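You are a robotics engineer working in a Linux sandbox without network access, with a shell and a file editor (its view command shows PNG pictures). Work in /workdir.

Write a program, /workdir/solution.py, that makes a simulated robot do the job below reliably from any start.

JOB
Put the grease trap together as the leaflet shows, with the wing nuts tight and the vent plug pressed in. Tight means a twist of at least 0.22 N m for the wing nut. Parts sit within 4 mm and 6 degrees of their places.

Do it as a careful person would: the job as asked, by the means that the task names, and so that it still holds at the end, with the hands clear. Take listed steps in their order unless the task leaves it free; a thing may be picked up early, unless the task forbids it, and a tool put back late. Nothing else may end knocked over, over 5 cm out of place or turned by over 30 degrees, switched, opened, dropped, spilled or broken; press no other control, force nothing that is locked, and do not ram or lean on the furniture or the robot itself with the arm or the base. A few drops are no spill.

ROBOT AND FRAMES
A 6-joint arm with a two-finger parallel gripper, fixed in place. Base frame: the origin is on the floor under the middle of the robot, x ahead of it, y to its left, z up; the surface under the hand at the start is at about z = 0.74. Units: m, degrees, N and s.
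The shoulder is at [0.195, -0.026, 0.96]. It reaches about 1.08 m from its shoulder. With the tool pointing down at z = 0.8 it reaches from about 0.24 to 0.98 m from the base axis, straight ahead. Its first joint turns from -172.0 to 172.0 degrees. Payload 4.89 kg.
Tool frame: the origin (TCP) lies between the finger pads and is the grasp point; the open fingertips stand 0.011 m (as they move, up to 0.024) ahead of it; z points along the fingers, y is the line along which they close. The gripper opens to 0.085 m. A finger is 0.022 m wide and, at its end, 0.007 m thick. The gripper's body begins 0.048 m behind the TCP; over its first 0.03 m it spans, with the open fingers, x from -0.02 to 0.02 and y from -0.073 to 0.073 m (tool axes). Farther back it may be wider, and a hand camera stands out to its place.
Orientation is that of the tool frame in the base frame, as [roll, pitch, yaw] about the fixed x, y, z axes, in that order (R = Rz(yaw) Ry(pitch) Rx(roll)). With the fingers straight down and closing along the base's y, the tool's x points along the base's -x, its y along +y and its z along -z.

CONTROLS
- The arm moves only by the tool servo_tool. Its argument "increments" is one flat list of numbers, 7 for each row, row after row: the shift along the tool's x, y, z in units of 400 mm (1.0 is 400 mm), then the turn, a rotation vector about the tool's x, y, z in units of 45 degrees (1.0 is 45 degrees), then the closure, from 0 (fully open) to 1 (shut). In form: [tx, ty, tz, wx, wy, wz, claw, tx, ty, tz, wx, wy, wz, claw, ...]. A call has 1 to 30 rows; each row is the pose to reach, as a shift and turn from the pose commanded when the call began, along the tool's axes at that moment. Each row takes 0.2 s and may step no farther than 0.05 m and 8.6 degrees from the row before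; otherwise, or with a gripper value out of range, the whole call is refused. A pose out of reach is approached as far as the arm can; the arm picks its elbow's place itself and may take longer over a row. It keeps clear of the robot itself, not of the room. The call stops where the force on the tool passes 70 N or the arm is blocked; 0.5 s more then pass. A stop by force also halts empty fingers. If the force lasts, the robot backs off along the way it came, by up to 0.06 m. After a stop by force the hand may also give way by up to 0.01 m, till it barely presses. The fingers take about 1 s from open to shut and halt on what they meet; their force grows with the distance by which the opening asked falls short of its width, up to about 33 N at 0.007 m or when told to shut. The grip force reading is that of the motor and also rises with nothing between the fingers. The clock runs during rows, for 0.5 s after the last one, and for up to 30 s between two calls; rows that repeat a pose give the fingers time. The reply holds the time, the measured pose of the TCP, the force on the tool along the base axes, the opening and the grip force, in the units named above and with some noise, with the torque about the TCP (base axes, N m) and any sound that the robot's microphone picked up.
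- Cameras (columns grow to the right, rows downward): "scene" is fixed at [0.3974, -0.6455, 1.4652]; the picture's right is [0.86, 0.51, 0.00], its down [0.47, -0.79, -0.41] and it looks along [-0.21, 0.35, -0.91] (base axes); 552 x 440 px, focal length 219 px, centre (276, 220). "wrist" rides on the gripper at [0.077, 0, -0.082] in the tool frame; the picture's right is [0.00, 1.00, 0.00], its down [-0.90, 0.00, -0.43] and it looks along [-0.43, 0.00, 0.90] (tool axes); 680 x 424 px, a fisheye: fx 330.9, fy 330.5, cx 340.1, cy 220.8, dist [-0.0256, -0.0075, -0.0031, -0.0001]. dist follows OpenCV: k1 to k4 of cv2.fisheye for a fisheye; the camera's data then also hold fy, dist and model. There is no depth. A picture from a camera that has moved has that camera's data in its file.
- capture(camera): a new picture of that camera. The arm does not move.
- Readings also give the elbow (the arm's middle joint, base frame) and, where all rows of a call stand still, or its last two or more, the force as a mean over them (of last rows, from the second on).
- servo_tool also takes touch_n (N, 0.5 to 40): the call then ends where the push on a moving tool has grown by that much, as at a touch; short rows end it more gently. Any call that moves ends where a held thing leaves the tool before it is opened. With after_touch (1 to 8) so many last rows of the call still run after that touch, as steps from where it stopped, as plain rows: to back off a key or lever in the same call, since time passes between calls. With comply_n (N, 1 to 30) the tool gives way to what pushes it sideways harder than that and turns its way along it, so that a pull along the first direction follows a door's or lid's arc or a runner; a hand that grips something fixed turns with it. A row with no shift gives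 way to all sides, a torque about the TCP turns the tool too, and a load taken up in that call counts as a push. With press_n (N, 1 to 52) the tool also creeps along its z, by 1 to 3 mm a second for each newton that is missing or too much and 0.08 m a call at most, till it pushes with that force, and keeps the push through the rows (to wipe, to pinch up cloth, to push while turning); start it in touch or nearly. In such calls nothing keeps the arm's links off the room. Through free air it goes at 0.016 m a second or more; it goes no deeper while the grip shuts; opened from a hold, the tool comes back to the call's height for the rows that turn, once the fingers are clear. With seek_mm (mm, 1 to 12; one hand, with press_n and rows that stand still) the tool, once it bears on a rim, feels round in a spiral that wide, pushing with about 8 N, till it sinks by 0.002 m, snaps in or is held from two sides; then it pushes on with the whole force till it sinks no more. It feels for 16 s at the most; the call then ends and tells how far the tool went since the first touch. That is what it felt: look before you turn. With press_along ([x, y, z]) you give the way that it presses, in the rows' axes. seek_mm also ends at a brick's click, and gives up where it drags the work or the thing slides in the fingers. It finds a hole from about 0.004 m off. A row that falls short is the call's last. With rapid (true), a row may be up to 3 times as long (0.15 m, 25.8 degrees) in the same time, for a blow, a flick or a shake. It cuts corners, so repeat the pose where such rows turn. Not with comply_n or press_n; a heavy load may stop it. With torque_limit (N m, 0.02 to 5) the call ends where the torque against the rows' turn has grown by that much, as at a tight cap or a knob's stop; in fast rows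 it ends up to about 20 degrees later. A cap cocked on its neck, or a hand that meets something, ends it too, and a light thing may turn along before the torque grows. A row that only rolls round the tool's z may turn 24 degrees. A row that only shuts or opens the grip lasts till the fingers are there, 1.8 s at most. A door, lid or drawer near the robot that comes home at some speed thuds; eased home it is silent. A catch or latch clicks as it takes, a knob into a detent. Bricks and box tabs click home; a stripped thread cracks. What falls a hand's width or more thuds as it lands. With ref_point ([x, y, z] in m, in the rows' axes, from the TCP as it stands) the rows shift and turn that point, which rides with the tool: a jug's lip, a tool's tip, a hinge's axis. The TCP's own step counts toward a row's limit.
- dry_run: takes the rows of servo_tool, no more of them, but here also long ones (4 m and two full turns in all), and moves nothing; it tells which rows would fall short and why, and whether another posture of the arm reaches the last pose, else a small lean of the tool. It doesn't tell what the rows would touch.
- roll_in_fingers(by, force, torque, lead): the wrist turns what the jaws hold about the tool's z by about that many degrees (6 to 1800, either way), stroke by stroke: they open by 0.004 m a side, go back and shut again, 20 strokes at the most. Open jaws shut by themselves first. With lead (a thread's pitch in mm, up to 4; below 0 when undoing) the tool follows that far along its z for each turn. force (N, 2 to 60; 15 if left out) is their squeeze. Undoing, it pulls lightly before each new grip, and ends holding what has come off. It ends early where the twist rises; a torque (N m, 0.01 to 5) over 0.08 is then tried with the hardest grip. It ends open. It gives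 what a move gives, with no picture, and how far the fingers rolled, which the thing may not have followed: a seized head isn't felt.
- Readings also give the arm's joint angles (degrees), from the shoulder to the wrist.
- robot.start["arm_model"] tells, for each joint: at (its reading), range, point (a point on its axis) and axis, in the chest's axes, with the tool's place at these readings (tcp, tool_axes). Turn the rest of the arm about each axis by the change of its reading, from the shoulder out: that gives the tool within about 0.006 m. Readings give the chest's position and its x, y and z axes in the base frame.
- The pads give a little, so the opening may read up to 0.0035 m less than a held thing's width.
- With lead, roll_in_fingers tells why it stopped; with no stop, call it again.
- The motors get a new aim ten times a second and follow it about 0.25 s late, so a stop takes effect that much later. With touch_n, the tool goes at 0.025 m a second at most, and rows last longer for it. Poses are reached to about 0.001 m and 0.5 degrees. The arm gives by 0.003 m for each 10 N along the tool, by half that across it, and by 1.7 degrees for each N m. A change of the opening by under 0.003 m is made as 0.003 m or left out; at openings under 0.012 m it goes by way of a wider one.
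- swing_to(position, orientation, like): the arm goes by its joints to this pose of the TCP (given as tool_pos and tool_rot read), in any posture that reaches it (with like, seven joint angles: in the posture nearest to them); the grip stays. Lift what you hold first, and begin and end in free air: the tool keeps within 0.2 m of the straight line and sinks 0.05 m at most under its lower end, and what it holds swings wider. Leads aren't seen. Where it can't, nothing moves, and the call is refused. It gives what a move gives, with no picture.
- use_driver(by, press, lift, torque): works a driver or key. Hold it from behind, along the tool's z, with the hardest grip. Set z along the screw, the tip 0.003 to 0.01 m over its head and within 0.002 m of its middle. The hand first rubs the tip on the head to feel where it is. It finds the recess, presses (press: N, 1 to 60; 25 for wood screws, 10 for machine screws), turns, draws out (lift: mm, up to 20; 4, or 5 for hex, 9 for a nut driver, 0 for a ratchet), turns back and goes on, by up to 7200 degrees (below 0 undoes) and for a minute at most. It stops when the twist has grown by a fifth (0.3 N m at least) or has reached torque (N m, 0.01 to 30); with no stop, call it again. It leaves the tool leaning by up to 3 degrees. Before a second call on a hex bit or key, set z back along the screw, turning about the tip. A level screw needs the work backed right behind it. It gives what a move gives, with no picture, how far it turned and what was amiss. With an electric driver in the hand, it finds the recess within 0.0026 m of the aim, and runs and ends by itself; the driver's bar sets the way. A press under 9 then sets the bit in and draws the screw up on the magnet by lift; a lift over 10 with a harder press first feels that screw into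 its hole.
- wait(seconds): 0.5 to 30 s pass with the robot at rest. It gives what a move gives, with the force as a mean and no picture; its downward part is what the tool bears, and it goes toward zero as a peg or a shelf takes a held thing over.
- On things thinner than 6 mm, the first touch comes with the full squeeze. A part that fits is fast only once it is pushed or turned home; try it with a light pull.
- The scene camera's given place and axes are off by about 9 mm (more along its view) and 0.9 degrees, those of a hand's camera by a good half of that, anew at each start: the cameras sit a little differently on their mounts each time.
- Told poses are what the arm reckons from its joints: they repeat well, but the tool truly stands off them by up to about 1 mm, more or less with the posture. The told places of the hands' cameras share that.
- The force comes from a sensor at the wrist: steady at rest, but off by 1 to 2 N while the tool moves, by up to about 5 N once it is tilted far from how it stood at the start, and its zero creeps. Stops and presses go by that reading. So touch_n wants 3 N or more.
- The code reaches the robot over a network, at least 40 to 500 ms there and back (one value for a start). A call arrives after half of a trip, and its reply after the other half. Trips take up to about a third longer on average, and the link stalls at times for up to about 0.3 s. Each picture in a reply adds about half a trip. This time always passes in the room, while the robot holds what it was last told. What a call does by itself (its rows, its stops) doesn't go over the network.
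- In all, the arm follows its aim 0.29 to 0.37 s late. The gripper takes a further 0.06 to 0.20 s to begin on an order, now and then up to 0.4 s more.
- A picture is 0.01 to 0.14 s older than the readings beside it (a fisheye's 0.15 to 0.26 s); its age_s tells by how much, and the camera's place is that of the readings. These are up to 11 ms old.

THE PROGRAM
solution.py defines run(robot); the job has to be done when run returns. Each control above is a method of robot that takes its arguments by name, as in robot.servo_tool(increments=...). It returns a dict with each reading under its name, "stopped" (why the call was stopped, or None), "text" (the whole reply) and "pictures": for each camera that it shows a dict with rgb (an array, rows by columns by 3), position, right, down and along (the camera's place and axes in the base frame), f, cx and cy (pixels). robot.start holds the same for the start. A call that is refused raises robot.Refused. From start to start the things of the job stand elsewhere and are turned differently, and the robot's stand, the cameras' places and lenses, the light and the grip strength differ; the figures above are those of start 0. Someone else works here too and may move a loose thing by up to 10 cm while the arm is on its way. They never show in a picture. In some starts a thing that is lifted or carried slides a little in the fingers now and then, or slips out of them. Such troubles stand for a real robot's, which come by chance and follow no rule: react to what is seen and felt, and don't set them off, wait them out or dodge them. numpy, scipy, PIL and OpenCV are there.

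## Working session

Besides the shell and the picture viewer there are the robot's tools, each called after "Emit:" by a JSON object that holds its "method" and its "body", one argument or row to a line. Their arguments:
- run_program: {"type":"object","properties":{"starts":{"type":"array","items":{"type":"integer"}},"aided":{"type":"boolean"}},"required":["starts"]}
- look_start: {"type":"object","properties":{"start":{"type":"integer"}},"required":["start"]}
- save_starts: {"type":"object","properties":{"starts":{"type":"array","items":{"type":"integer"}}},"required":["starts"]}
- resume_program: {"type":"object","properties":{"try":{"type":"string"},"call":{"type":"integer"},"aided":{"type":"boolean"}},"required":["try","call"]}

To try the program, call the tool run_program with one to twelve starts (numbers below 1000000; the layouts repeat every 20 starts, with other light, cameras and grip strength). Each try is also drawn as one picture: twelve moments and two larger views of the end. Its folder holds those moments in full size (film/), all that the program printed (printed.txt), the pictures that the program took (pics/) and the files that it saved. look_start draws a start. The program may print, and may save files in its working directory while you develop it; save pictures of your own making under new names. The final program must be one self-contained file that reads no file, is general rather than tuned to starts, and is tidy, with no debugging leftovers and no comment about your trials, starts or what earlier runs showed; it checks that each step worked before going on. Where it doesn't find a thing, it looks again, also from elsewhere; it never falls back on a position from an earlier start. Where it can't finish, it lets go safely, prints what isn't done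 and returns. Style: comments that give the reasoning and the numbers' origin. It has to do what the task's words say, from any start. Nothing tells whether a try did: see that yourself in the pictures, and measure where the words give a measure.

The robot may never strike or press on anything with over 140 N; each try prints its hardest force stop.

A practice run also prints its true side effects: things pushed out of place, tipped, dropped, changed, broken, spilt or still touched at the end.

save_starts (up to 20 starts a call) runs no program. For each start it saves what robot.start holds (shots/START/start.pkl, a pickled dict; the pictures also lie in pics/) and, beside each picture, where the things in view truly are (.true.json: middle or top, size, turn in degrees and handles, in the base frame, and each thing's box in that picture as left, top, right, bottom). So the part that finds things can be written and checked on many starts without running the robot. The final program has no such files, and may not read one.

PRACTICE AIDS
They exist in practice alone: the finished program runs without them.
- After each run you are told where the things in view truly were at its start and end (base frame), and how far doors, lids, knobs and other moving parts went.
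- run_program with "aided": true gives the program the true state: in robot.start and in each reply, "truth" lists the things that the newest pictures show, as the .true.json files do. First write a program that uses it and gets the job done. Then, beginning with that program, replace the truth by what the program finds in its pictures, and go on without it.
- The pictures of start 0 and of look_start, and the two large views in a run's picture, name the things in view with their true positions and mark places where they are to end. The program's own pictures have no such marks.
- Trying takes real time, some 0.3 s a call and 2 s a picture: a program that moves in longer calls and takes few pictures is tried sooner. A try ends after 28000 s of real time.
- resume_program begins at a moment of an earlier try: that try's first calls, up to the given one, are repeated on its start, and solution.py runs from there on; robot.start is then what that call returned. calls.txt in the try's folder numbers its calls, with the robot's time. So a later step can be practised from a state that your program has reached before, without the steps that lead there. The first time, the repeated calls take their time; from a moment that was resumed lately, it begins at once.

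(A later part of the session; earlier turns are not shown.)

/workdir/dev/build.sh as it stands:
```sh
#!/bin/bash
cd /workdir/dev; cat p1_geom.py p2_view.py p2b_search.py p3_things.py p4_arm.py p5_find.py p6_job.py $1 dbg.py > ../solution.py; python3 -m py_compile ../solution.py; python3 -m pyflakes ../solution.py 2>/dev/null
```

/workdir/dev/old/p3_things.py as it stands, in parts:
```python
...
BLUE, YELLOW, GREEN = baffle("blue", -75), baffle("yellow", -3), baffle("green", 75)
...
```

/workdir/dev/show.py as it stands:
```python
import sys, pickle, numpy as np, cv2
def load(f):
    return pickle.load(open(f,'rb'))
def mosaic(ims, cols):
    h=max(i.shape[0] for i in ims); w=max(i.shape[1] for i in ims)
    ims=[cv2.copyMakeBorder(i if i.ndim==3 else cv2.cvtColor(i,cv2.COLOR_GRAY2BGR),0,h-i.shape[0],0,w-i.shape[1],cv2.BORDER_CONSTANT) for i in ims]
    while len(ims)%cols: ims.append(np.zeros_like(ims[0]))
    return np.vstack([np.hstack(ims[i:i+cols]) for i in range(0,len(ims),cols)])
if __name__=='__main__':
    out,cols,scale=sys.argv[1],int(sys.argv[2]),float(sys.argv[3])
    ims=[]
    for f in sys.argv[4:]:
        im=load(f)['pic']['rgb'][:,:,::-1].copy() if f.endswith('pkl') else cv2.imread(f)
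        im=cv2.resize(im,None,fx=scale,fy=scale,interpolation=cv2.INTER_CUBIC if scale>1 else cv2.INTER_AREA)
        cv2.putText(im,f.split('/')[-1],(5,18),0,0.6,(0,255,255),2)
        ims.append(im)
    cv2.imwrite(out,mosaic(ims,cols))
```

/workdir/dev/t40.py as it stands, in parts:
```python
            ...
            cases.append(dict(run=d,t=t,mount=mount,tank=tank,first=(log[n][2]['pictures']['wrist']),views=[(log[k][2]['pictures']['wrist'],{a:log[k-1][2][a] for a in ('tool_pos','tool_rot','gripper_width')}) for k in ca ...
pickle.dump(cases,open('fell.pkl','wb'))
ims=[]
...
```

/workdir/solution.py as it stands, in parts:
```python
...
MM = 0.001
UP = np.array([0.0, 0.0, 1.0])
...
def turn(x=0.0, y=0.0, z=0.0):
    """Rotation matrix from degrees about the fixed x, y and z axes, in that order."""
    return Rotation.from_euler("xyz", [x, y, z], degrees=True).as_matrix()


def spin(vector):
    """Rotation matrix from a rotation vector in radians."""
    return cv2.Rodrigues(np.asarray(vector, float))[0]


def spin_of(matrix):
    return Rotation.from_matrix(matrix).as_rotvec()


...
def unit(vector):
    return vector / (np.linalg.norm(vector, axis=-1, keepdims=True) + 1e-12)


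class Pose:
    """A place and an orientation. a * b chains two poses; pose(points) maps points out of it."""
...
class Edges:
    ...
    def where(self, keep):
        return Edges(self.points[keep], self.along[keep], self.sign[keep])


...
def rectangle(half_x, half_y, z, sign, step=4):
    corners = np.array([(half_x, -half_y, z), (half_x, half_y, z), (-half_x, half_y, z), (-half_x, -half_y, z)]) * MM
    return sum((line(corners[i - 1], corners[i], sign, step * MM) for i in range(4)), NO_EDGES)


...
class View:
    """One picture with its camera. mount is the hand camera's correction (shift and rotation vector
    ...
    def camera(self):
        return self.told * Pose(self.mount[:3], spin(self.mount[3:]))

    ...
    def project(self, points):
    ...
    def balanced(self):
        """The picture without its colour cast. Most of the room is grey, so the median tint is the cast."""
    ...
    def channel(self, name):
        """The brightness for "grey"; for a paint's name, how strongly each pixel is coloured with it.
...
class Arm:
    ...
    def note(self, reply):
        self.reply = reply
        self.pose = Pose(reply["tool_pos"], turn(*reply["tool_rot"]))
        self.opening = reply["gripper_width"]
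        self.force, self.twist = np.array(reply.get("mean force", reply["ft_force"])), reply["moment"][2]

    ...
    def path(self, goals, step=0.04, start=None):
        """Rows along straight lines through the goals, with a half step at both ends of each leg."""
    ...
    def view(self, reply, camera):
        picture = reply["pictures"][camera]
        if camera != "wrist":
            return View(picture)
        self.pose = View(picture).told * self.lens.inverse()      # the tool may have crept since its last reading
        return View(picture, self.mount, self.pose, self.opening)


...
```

View /workdir/v/a.png

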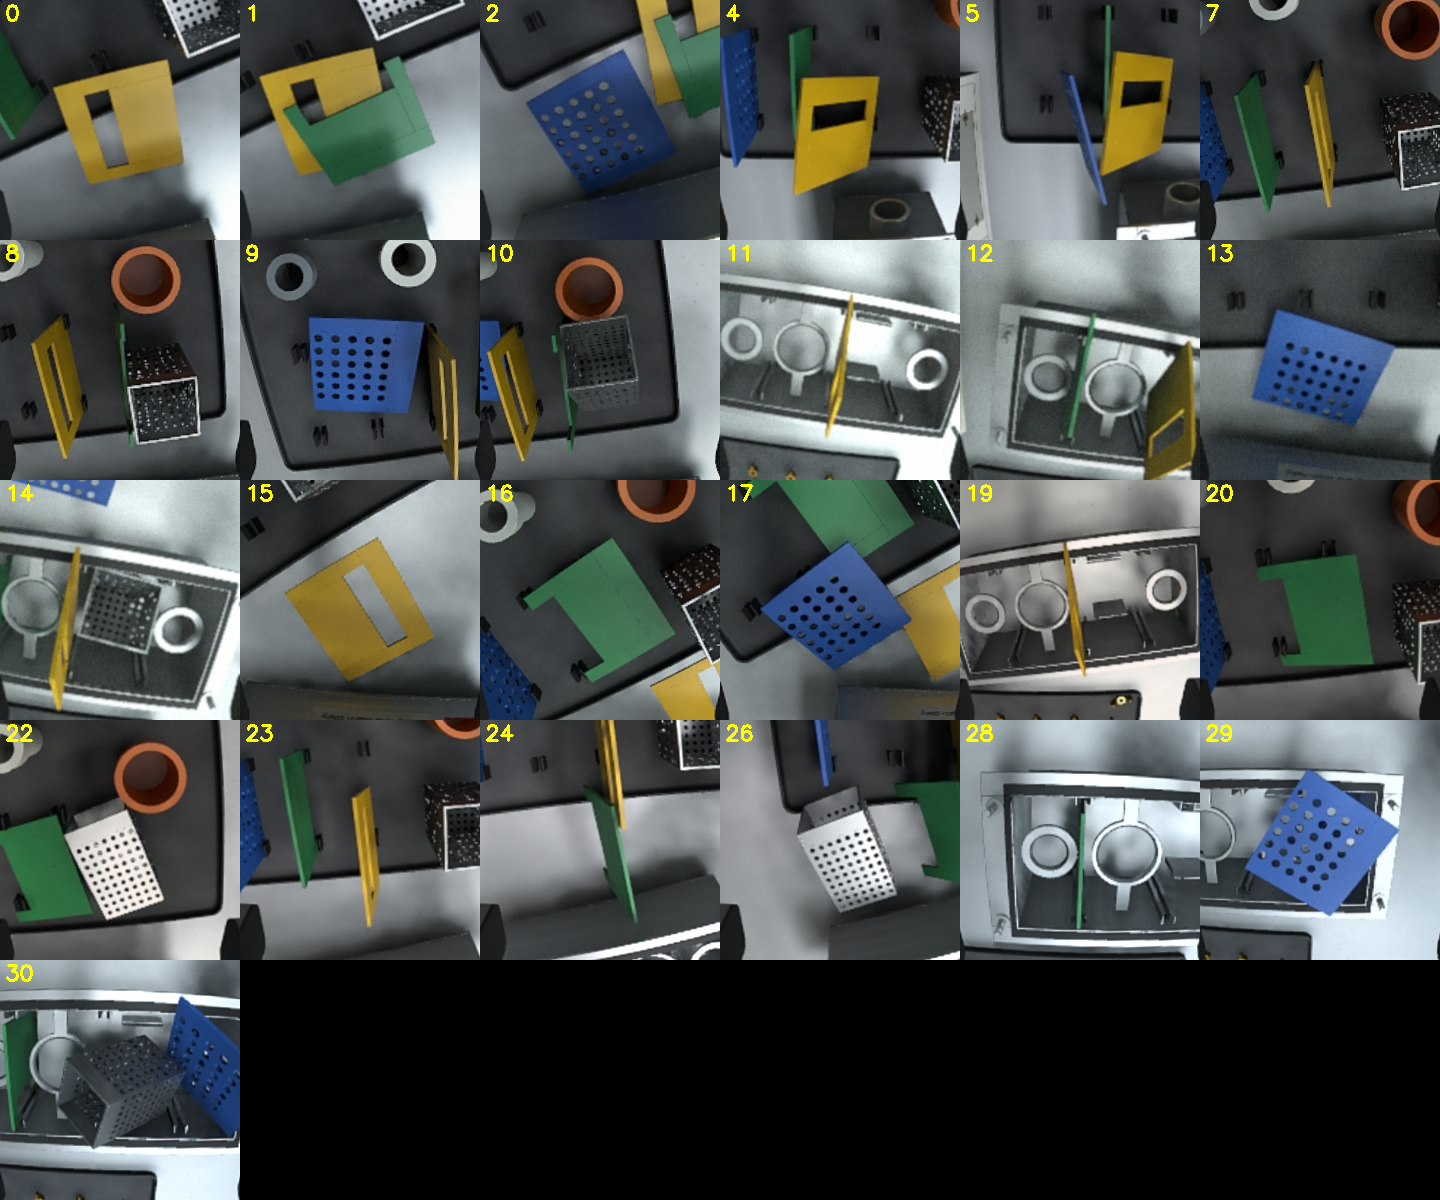

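```bash
cd /workdir/dev; cat > t41.py <<'E'
import sys,pickle,time,numpy as np,cv2
sys.path.insert(0,'/workdir'); sys.path.insert(0,'/workdir/dev')
import solution as S
from solution import *
from show import mosaic
from multiprocessing import Pool
cases=pickle.load(open('fell.pkl','rb'))
def mk(c,p,r): return View(p,c['mount'],Pose(r['tool_pos'],turn(*r['tool_rot'])),r['gripper_width'])
def painted(view, paint):
    value = view.balanced().max(2)
    return (view.channel(paint) > 0.3 * value + 4)
def patch(view, paint):
    count, labels, stats, _ = cv2.connectedComponentsWithStats(painted(view,paint).astype(np.uint8))
    if count<2: return np.zeros((0,2))
    return np.argwhere(labels == 1 + stats[1:, 4].argmax())[:, ::-1]
def plate_fit(views, part, near):
    a = np.radians(np.arange(0, 360, 15)); D = np.array([np.cos(a), np.sin(a)])
    spans = np.concatenate([(patch(v, part.paint) @ D).max(0) for v in views])
    middle = Pose(UP * part.height / 2)
    def placed(x): return Pose(x[:3]*0.05, spin(x[3:])) * middle
    def misses(x):
        c = placed(x)(part.corners)
        over = np.concatenate([(v.project(c) @ D).max(0) for v in views]) - spans
        return np.where(over < 0, over, np.sqrt(1 + 2*np.abs(over)) - 1)
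    starts=[np.r_[near/0.05, spin_of(turn(z=yaw) @ turn(x=lean) @ turn(y=sw))] for yaw in (0,45,90,135) for lean in (-50,0,50) for sw in (0,45,90,135)]
    fits=sorted((least_squares(misses, x, max_nfev=25) for x in starts), key=lambda f:f.cost)
    return placed(fits[0].x), [round(f.cost) for f in fits[:12]]
def one(i):
    c=cases[i]; part={'y':YELLOW,'g':GREEN,'b':BLUE}[c['t']['name'][0]]
    views=[mk(c,*v) for v in c['views']]; t=time.time()
    pose,costs=plate_fit(views,part,np.array(c['t']['centre'])+[0.015,-0.01,0.02])
    z=pose(part.corners)[:,2]
    g=np.stack(np.meshgrid(np.arange(-60,60,.5),[0],np.arange(10,-110,-.5),indexing='ij'),-1)[:,0].transpose(1,0,2)*MM
    w=np.array([abs(unit(v.camera.p-pose.p)@pose.R[:,1]) for v in views]); v=views[w.argmax()]
    im=cv2.remap(v.picture['rgb'],v.project(pose(g)).astype(np.float32),None,cv2.INTER_LINEAR)[:,:,::-1].copy()
    cv2.rectangle(im,(13,20),(227,210),(0,0,255),1); cv2.putText(im,str(i),(5,15),0,0.6,(0,255,255),2)
    return f"{i} err {((pose([0,0,-0.0475])-c['t']['centre'])*1e3).round()} z {(np.array([z.min(),z.max()])-c['t']['foot_top_z']).round(3)*1e3} tilt {pose.tilt:.0f} vs {c['t']['tilt']} {costs[:8]} {time.time()-t:.1f}s",im
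if __name__=='__main__':
    with Pool(2) as p: res=p.map(one,[i for i,c in enumerate(cases) if c['views'] and c['t']['name'][0]!='s'])
    for r,_ in res: print(r)
    cv2.imwrite('/workdir/v/a.png',mosaic([im for _,im in res],7))
E
./build.sh; python3 t41.py
```

```text
0 err [-1.  0.  1.] z [-1.  2.] tilt 92 vs 88 [23, 23, 23, 23, 23, 23, 23, 23] 1.2s
1 err [-1.  1. -3.] z [-7.  1.] tilt 104 vs 100 [388, 388, 388, 388, 388, 388, 388, 388] 1.2s
2 err [-1.  1. -2.] z [-3. -2.] tilt 90 vs 90 [301, 301, 301, 301, 301, 301, 301, 301] 1.2s
4 err [-1. -0. -0.] z [ 0. -1.] tilt 83 vs 97 [19, 19, 19, 19, 19, 19, 19, 19] 1.2s
5 err [-2. -1. -1.] z [-1. -0.] tilt 12 vs 12 [41, 41, 41, 41, 41, 41, 41, 41] 1.1s
7 err [-1.  0.  2.] z [1. 1.] tilt 5 vs 4 [28, 28, 28, 473, 473, 473, 552, 556] 1.0s
8 err [-2. -1. -6.] z [-8. -5.] tilt 176 vs 176 [1569, 1569, 1569, 1569, 1569, 1569, 1569, 1569] 1.2s
9 err [-0.  1. -0.] z [-1.  1.] tilt 90 vs 90 [36, 36, 36, 36, 36, 36, 36, 36] 1.1s
11 err [ 1. -0. -1.] z [-1. -0.] tilt 41 vs 40 [49, 49, 49, 124, 124, 126, 926, 926] 1.1s
12 err [ 0. -3. -2.] z [-1. -4.] tilt 73 vs 71 [204, 204, 204, 204, 204, 204, 204, 333] 1.2s
13 err [ 0. -2. -1.] z [-2.  2.] tilt 100 vs 81 [33, 33, 33, 33, 33, 33, 33, 33] 1.2s
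15 err [-1. -1. -1.] z [-1. -1.] tilt 90 vs 90 [111, 111, 111, 111, 111, 111, 111, 111] 1.1s
16 err [ 0. -1. -2.] z [-3. -2.] tilt 90 vs 90 [69, 69, 69, 69, 69, 69, 69, 69] 1.2s
17 err [ 1. -1. -2.] z [-2. -0.] tilt 88 vs 88 [82, 82, 82, 82, 82, 82, 82, 82] 1.2s
19 err [ 1. -1.  0.] z [-0. -0.] tilt 47 vs 46 [30, 30, 30, 100, 103, 103, 907, 907] 1.1s
20 err [ 1. -1. -2.] z [-3. -0.] tilt 71 vs 72 [23, 23, 23, 23, 23, 23, 23, 23] 1.1s
23 err [-1. -1. -1.] z [ 0. -0.] tilt 9 vs 9 [21, 21, 21, 394, 394, 394, 578, 578] 1.0s
24 err [-1. -2. -5.] z [-6. -5.] tilt 165 vs 16 [293, 293, 293, 293, 293, 293, 293, 293] 1.1s
28 err [-1. -1. -2.] z [-3. -2.] tilt 91 vs 90 [527, 527, 527, 527, 527, 527, 527, 527] 1.3s
29 err [-1.  1. -2.] z [-6.  1.] tilt 93 vs 90 [167, 167, 167, 167, 167, 167, 167, 167] 1.2s
```

View /workdir/v/a.png

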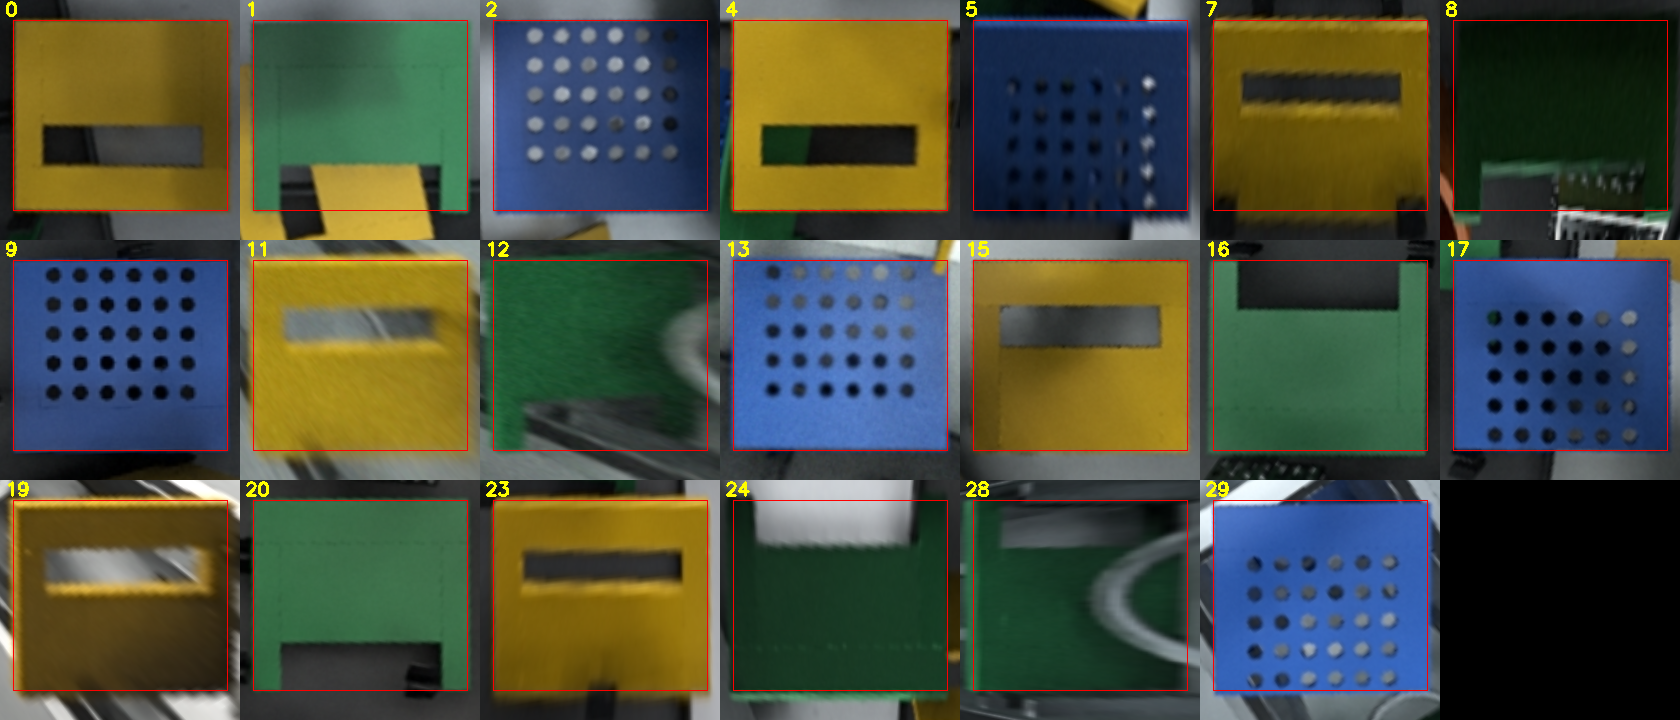

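```bash
cd /workdir/dev; ls; wc -l p*.py; cat build.sh final.sh
```

```text
G10.pkl
build.sh
cl.py
dbg.py
e1.py
e10.py
e2.py
e3.py
e4.py
e5.py
e6.py
e7.py
e8.py
e9.py
ed.py
ev.sh
explib.py
fell.pkl
final.sh
hd.py
lg.py
m0.txt
m1.txt
mock.py
mounts.pkl
moved.py
old
ov.py
p1_geom.py
p2_view.py
p2b_search.py
p3_things.py
p4_arm.py
p5_find.py
p6_job.py
shots.py
show.py
strip.py
t1.py
t10.py
t11.py
t12.py
t13.py
t14.py
t15.py
t16.py
t17.py
t18.py
t19.py
t2.py
t20.py
t21.py
t22.py
t23.py
t24.py
t25.py
t26.py
t27.py
t28.py
t29.py
t3.py
t30.py
t31.py
t32.py
t33.py
t33h.py
t34.py
t35.py
t36.py
t37.py
t38.py
t39.py
t4.py
t40.py
t41.py
t5.py
t6.py
t7.py
t8.py
t9.py
unused.py
vis.py
x1.py
x2.py
x3.py
x4.py
x5.py
x6.py
  257 p1_geom.py
  179 p2_view.py
   50 p2b_search.py
  167 p3_things.py
  160 p4_arm.py
  273 p5_find.py
  518 p6_job.py
 1604 total
#!/bin/bash
cd /workdir/dev; cat p1_geom.py p2_view.py p2b_search.py p3_things.py p4_arm.py p5_find.py p6_job.py $1 dbg.py > ../solution.py; python3 -m py_compile ../solution.py; python3 -m pyflakes ../solution.py 2>/dev/null
#!/bin/bash
cd /workdir/dev; cat p1_geom.py p2_view.py p2b_search.py p3_things.py p4_arm.py p5_find.py p6_job.py | grep -v '#DBG' > ${1:-../solution.py}; python3 -m py_compile ${1:-../solution.py}; python3 -m pyflakes ${1:-../solution.py} 2>/dev/null
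awk 'length>120 {print FNR": "length}' ${1:-../solution.py}; grep -n '_say\|_truth\|_spy\|_ps(' ${1:-../solution.py}; wc -l ${1:-../solution.py}
```

```bash
cd /workdir/dev; cat p1_geom.py p2_view.py
```

```text
"""Puts the grease trap together in the leaflet's order: baffles, basket, cup, pipes, lid, wing nuts, vent plug.

Things are found by fitting models of their edges to the hand camera's pictures, after that camera's mount
has been corrected on the tank. Each part is measured again just before it is gripped, and once more in the
hand, together with the tank, just before it goes in. It is lowered by touch, and its height in its seat is
felt with the fingertips. A wing nut is turned till the wrist reads enough twist. After a slip or a miss,
the part is looked for anew and the step is taken up again.

Units are metres, degrees and newtons, unless a comment or the factor MM says otherwise.
"""

import copy
from itertools import combinations, product

import cv2
import numpy as np
from scipy.fft import fft2, ifft2, next_fast_len
from scipy.ndimage import map_coordinates
from scipy.optimize import least_squares
from scipy.spatial.transform import Rotation

MM = 0.001
UP = np.array([0.0, 0.0, 1.0])


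# ----------------------------------------------------------------------------------------------
# Poses and shapes
# ----------------------------------------------------------------------------------------------

def turn(x=0.0, y=0.0, z=0.0):
    """Rotation matrix from degrees about the fixed x, y and z axes, in that order."""
    return Rotation.from_euler("xyz", [x, y, z], degrees=True).as_matrix()


def spin(vector):
    """Rotation matrix from a rotation vector in radians."""
    return cv2.Rodrigues(np.asarray(vector, float))[0]


def spin_of(matrix):
    return Rotation.from_matrix(matrix).as_rotvec()


def wrap(angle, period=360.0):
    return (angle + period / 2) % period - period / 2


def unit(vector):
    return vector / (np.linalg.norm(vector, axis=-1, keepdims=True) + 1e-12)


class Pose:
    """A place and an orientation. a * b chains two poses; pose(points) maps points out of it."""

    def __init__(self, p=(0, 0, 0), R=None):
        self.p = np.array(p, float)
        self.R = np.eye(3) if R is None else np.array(R, float)

    def __call__(self, points):
        return np.asarray(points, float) @ self.R.T + self.p

    def __mul__(self, other):
        return Pose(self(other.p), self.R @ other.R)

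    def inverse(self):
        return Pose(-self.p @ self.R, self.R.T)

    def shifted(self, by):
        return Pose(self.p + by, self.R)

    def raised(self, by):
        return self.shifted(UP * by)

    def turned(self, degrees):
        """Turned about its own z."""
        return Pose(self.p, self.R @ turn(z=degrees))

    def at_height(self, z):
        return Pose([self.p[0], self.p[1], z], self.R)

    @property
    def yaw(self):
        return np.degrees(np.arctan2(self.R[1, 0], self.R[0, 0]))

    @property
    def tilt(self):
        return np.degrees(np.arccos(np.clip(self.R[2, 2], -1, 1)))


def upright(p, yaw=0.0):
    return Pose(p, turn(z=yaw))


def box(x, y, z):
    """Corners of a box, from (low, high) in mm along each axis."""
    return np.array([(a, b, c) for a in x for b in y for c in z], float) * MM


def drum(radius, z, sides=24):
    """Corners of an upright cylinder, from its radius and (low, high) in mm."""
    a = np.arange(sides) * 2 * np.pi / sides
    return np.array([(radius * np.cos(t), radius * np.sin(t), h) for h in z for t in a]) * MM


class Edges:
    """Points along edges, with their directions. Outlines run counter-clockwise seen from above;
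    sign is +1 where the outside is the brighter side, -1 where it is darker, 0 where it may be either."""

    def __init__(self, points, along, sign):
        self.points, self.along = np.reshape(points, (-1, 3)), np.reshape(along, (-1, 3))
        self.sign = np.broadcast_to(sign, len(self.points)).astype(float)

    def __add__(self, other):
        return Edges(np.vstack([self.points, other.points]), np.vstack([self.along, other.along]),
                     np.r_[self.sign, other.sign])

    def where(self, keep):
        return Edges(self.points[keep], self.along[keep], self.sign[keep])


NO_EDGES = Edges([], [], 0)


def line(a, b, sign, step):
    count = max(1, int(round(np.linalg.norm(b - a) / step)))
    share = (np.arange(count) + 0.5) / count
    return Edges(a + share[:, None] * (b - a), np.tile(unit(b - a), (count, 1)), sign)


def rectangle(half_x, half_y, z, sign, step=4):
    corners = np.array([(half_x, -half_y, z), (half_x, half_y, z), (-half_x, half_y, z), (-half_x, -half_y, z)]) * MM
    return sum((line(corners[i - 1], corners[i], sign, step * MM) for i in range(4)), NO_EDGES)


def circle(x, y, z, radius, sign, count=32):
    a = np.arange(count) * 2 * np.pi / count
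    points = np.c_[x + radius * np.cos(a), y + radius * np.sin(a), np.full(count, z)] * MM
    return Edges(points, np.c_[-np.sin(a), np.cos(a), 0 * a], sign)


def blocked(eye, points, boxes, margin):
    """Whether the sight line from eye to each point passes through one of the axis-parallel boxes."""
    ray = points - eye
    ray = np.where(np.abs(ray) < 1e-9, 1e-9, ray)
    hit = np.zeros(len(points), bool)
    for corners in boxes:
        a, b = (corners.min(0) - margin - eye) / ray, (corners.max(0) + margin - eye) / ray
        enter, leave = np.minimum(a, b).max(1), np.maximum(a, b).min(1)
        hit |= (enter < leave) & (enter < 1) & (leave > 0)
    return hit


# ----------------------------------------------------------------------------------------------
# The hand and the arm's reach
# ----------------------------------------------------------------------------------------------

FULL_OPENING = 0.085
HAND_CAMERA = np.array([0.077, 0.0, -0.082])       # place and axis in the tool frame, from the data sheet
CAMERA_AXIS = np.array([-0.43, 0.0, 0.903])
FINGERS_DOWN = np.diag([-1.0, 1.0, -1.0])


def hand_rotation(yaw, pitch=0.0):
    """Fingers down, with the hand camera looking toward yaw; at a pitch of -25 it looks straight down."""
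    return turn(y=-pitch, z=yaw) @ FINGERS_DOWN


def hand_yaw(R):
    return np.degrees(np.arctan2(-R[0, 1], R[1, 1]))


def finger_reach(opening):
    """How far the fingertips stand ahead of the TCP. They swing on 57 mm links, which gives
    the data sheet's 11 mm when open and 24 mm when shut."""
    return np.sqrt(0.0572 ** 2 - (opening / 2 - 0.0049) ** 2) - 0.0328


def pinch(point, width, yaw, pitch):
    """The tool's pose for a grip of that width on the point, which comes to lie 7 mm up the pads."""
    R = hand_rotation(yaw, pitch)
    return Pose(point - R[:, 2] * (finger_reach(width) - 7 * MM), R)


def finger_boxes(opening):
    """Pads, finger backs and knuckles as boxes in the tool frame."""
    y, tip = opening / 2 / MM, finger_reach(opening) / MM
    one = [box((-11, 11), (y, y + 7.5), (tip - 38, tip)),
           box((-8, 8), (y + 7, y + 13), (tip - 38, tip - 16)),
           box((-19, 19), (y - 1, y + 18), (tip - 62, tip - 37)),
           box((-14, 14), (y + 10, y + 33), (tip - 62, tip - 30)),
           box((-20, 20), (min(y - 1, 12), max(y + 33, 65)), (-100, -36 - 0.1 * y))]
    return one + [corners * [1, -1, 1] for corners in one]


def hand_points(opening):
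    """Points along the hand's outer edges, 6 mm apart: fingers, round body, the block on its back, camera."""
    points = [drum(39, np.arange(-150, -60, 10))]
    block, camera = box((-60, -30), (-22, 22), (-120, -70)), box((30, 104), (-25, 25), (-125, -66))
    for corners in finger_boxes(opening) + [block, camera]:
        points.append(corners)
        points += [line(a, b, 0, 6 * MM).points for a, b in combinations(corners, 2) if (a != b).sum() == 1]
    return np.vstack(points)


def gap(points, pose, corners):
    """The least distance from the points to the block under a thing's top (negative inside it)."""
    local = pose.inverse()(points)
    out = np.maximum(local - corners.max(0), (corners.min(0) - local) * [1, 1, 0] - UP)
    return (np.linalg.norm(np.maximum(out, 0), axis=1) + np.minimum(out.max(1), 0)).min()


# The arm, from its model: the first joint's axis at shoulder height, the wrist's offsets and,
# a little short of the 0.817 m of the straight arm, the farthest that the wrist is asked to go.
SHOULDER = np.array([0.06, 0.0, 0.96])
WRIST_BACK, WRIST_SIDE, WRIST_OUT = 0.242, 0.134, 0.100
WRIST_GIRTH = 0.065      # how far the housings stand out around the wrist's joints
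STRETCH = 0.803
WRIST_RANGE = 168      # the last joint stops at 175 degrees


def wrist_joints(hand):
    """For a pose of the tool: the places of the wrist's three bends, from the hand inward, and the arm's heading."""
    first = hand([0, 0, -WRIST_BACK])
    x, y, _ = first - SHOULDER
    heading = np.arctan2(y, x) - np.arcsin(min(1.0, WRIST_SIDE / np.hypot(x, y)))
    left = np.array([-np.sin(heading), np.cos(heading), 0])
    second = first - WRIST_OUT * unit(np.cross(hand.R[:, 2], left))
    return np.array([first, second, second - WRIST_SIDE * left]), np.degrees(heading)


def posture(hand):
    """For a pose of the tool: how far the arm is stretched, its heading, and the last joint's angle."""
    (first, second, third), heading = wrist_joints(hand)
    x, y, _ = (first - second) @ hand.R
    return np.linalg.norm(third - SHOULDER), heading, np.degrees(np.arctan2(y, -x))


def wrist_angle(hand):
    return posture(hand)[2]


def within_reach(hand):
    """The pose, drawn in toward the robot as far as need be."""
    for _ in range(3):
        stretch, heading, _ = posture(hand)
        hand = hand.shifted(turn(z=heading) @ [min(0.0, STRETCH - stretch), 0, 0])
    return hand


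def viewpoint(target, distance, yaw, pitch):
    """A pose from which the hand camera looks at the target, with the yaw eased off the wrist's stop."""
    for _ in range(2):
        R = hand_rotation(yaw, pitch)
        hand = Pose(target - R @ (HAND_CAMERA + distance * CAMERA_AXIS), R)
        angle = wrist_angle(hand)
        yaw += angle - np.clip(angle, 5 - WRIST_RANGE, WRIST_RANGE - 5)
    return hand


# ----------------------------------------------------------------------------------------------
# Pictures
# ----------------------------------------------------------------------------------------------

# Middle hue and half width of each paint, in degrees, after white balance.
HUES = {"red": (0, 11), "orange": (21, 11), "yellow": (44, 12), "brass": (43, 16), "green": (138, 35),
        "blue": (219, 20)}


class View:
    """One picture with its camera. mount is the hand camera's correction (shift and rotation vector
    in its own axes); all of that camera's views share the one array."""

    def __init__(self, picture, mount=None, tool=None, opening=FULL_OPENING):
        self.picture, self.tool, self.screens = picture, tool, finger_boxes(opening)
        self.mount = np.zeros(6) if mount is None else mount
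        u, _, vt = np.linalg.svd(np.stack([picture["right"], picture["down"], picture["along"]], 1))
        self.told = Pose(picture["position"], u @ vt)
        self.fisheye = picture.get("model") == "fisheye"
        self.focal = np.array([picture["f"], picture.get("fy", picture["f"])])
        self.centre = np.array([picture["cx"], picture["cy"]]) - 0.5
        self.size = np.array(picture["rgb"].shape[1::-1])
        self.channels = {}

    @property
    def camera(self):
        return self.told * Pose(self.mount[:3], spin(self.mount[3:]))

    def bend(self, angle):
        k, a2 = self.picture["dist"], angle * angle
        return angle * (1 + a2 * (k[0] + a2 * (k[1] + a2 * (k[2] + a2 * k[3]))))

    def project(self, points):
        q = self.camera.inverse()(points)
        if self.fisheye:
            r = np.hypot(q[..., 0], q[..., 1]) + 1e-12
            scale = self.bend(np.minimum(np.arctan2(r, q[..., 2]), 1.5)) / r
        else:
            scale = 1 / np.maximum(q[..., 2], 1e-3)
        return q[..., :2] * scale[..., None] * self.focal + self.centre

    def shows(self, points, margin=1.5 * MM):
        """Whether points lie in the picture (the fisheye's is a disc) and aren't behind the fingers."""
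        pixels = self.project(points)
        inside = ((pixels > 3) & (pixels < self.size - 4)).all(1)
        if self.fisheye:
            inside &= np.linalg.norm(pixels - self.centre, axis=1) < 0.47 * self.size[0]
        if self.tool is not None:
            back = self.tool.inverse()
            inside &= ~blocked(back(self.camera.p), back(points), self.screens, margin)
        return inside

    def behind(self, screens):
        """This view, less what lies behind these boxes in the tool frame, in place of the fingers."""
        view = copy.copy(self)
        view.screens = screens
        return view

    def balanced(self):
        """The picture without its colour cast. Most of the room is grey, so the median tint is the cast."""
        if "rgb" not in self.channels:
            rgb = cv2.GaussianBlur(self.picture["rgb"].astype(np.float32), (0, 0), 0.7)
            mid = rgb[(rgb.min(2) > 35) & (rgb.max(2) < 235)]
            tint = np.median(mid / mid.mean(1, keepdims=True), 0) if len(mid) > 100 else np.ones(3)
            self.channels["rgb"] = (rgb / tint).astype(np.float32)
        return self.channels["rgb"]

    def channel(self, name):
        """The brightness for "grey"; for a paint's name, how strongly each pixel is coloured with it.
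        That strength mixes linearly in the blur, so its steepest step lies on the true contour."""
        if name not in self.channels:
            if name == "grey":
                image = cv2.GaussianBlur(self.picture["rgb"].astype(np.float32).mean(2), (0, 0), 0.6)
            else:
                hue, saturation, value = cv2.split(cv2.cvtColor(self.balanced(), cv2.COLOR_RGB2HSV))
                middle, width = HUES[name]
                near = np.clip((1.5 * width - np.abs(wrap(hue - middle))) / (0.5 * width), 0, 1)
                image = near * saturation * value
            self.channels[name] = image.astype(np.float32)
        return self.channels[name]


def silhouette(eye, pose, solids, step):
    """The outer contour of a union of convex solids as it is seen from eye, in the thing's own frame."""
    eye = pose.inverse()(eye)
    ahead = unit(np.vstack(solids).mean(0) - eye)
    right = unit(np.cross(ahead, np.eye(3)[np.argmin(np.abs(ahead))]))
    frame = np.stack([right, np.cross(right, ahead)], 1)

    def flat(points):
        return ((points - eye) @ frame / np.maximum((points - eye) @ ahead, 1e-3)[:, None] * 1000).astype(np.float32)

    orders = [cv2.convexHull(flat(s), returnPoints=False)[:, 0] for s in solids]
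    hulls = [flat(s)[order] for s, order in zip(solids, orders)]
    contour = NO_EDGES
    for i, (solid, order) in enumerate(zip(solids, orders)):
        edges = sum((line(solid[a], solid[b], -1, step) for a, b in zip(np.roll(order, 1), order)), NO_EDGES)
        for j, hull in enumerate(hulls):
            if j != i:
                edges = edges.where([cv2.pointPolygonTest(hull, (float(u), float(v)), True) < -2
                                     for u, v in flat(edges.points)])
        contour += edges
    return contour


class Trace:
    """A model's edges in one view, each matched with the steepest step within reach pixels across it."""

    def __init__(self, view, pose, edges, channel, reach):
        self.view = view
        edges = edges.where(view.shows(pose(edges.points)))
        self.edges = edges
        points = pose(edges.points)
        at = view.project(points)
        along = unit(view.project(points + 1e-4 * edges.along @ pose.R.T) - at)
        self.across = np.c_[-along[:, 1], along[:, 0]]
        offsets = np.arange(-reach - 1, reach + 1.01, 0.5)
        grid = (at[:, None, None] + offsets[None, :, None, None] * self.across[:, None, None]
                + np.array([-1, 0, 1])[None, None, :, None] * along[:, None, None])
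        profile = map_coordinates(view.channel(channel), [grid[..., 1], grid[..., 0]], order=1, mode="nearest").mean(2)
        slope, offsets = profile[:, 2:] - profile[:, :-2], offsets[1:-1]
        slope = np.where(edges.sign[:, None] == 0, np.abs(slope), slope * edges.sign[:, None])
        peak = np.zeros_like(slope)
        peak[:, 1:-1] = (slope[:, 1:-1] >= slope[:, :-2]) & (slope[:, 1:-1] > slope[:, 2:])
        # The root and the fall-off let a fair step near the model win over a glaring one farther off.
        merit = peak * np.sqrt(np.maximum(slope, 0)) * (1 - 0.5 * (offsets / (reach + 1)) ** 2)
        k, i = np.clip(merit.argmax(1), 1, len(offsets) - 2), np.arange(len(at))
        before, top, after = slope[i, k - 1], slope[i, k], slope[i, k + 1]
        shift = np.clip(0.25 * (before - after) / np.minimum(before - 2 * top + after, -1e-6), -0.5, 0.5)
        self.found = at + (offsets[k] + shift)[:, None] * self.across
        self.weight = np.clip((top - 2.0) / 4.0, 0, 1) * peak[i, k]      # steps under 2 grey levels are grain

    def misses(self, pose):
        return ((self.view.project(pose(self.edges.points)) - self.found) * self.across).sum(1)


class Fit:
    """A fitted pose. support is the share of the visible edge points that lie on an edge of the picture."""

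    def __init__(self, pose, agree):
        self.pose, self.count, self.support = pose, len(agree), agree.sum() / max(len(agree), 1)


def fit_edges(views, thing, pose, leeway, reaches, calibrate=False):
    """Moves a thing's model till its edges lie on those in the pictures (robust Gauss-Newton).
    leeway: how far it may be off along and about its own x, y, z (mm, degrees). reaches: the search
    width in pixels of each round. With calibrate, the hand camera's mount is fitted as well."""
    mount = views[0].mount
    start = mount.copy()
    # The seventh unknown is the blur's bias: it moves every edge toward its dark side by part of a pixel.
    scale = np.r_[np.array(leeway[:3]) * MM, np.radians(leeway[3:]), 0.3]
    if calibrate:
        scale = np.r_[scale, [8 * MM] * 3, [np.radians(0.9)] * 3]      # the data sheet's mount errors
    free = np.flatnonzero(scale)
    x = np.zeros(len(scale))

    def placed(x):
        if calibrate:
            mount[:] = x[7:] * scale[7:] + start
        return pose * Pose(x[:3] * scale[:3], spin(x[3:6] * scale[3:6]))

    def misses(x):
        now = placed(x)
        return np.concatenate([t.misses(now) + t.edges.sign * x[6] * -scale[6] for t in traces])

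    for reach in reaches:
        now = placed(x)
        traces = [Trace(view, now, edges, channel, reach) for view in views
                  for edges, channel in thing.outlines(view, now)]
        weight = np.concatenate([t.weight for t in traces])
        for _ in range(4):
            miss = misses(x)
            slopes = np.stack([(misses(x + 1e-3 * np.eye(len(x))[k]) - miss) / 1e-3 for k in free], 1)
            # Neighbouring points share their errors, so each counts as if it were good to 1 pixel only.
            w = weight / (1 + (miss / max(0.5, reach / 4)) ** 2)
            x[free] -= np.linalg.solve(slopes.T * w @ slopes + np.eye(len(free)), slopes.T * w @ miss + x[free])
    return Fit(placed(x), (np.abs(misses(x)) < 1.0) & (weight > 0.2))
```

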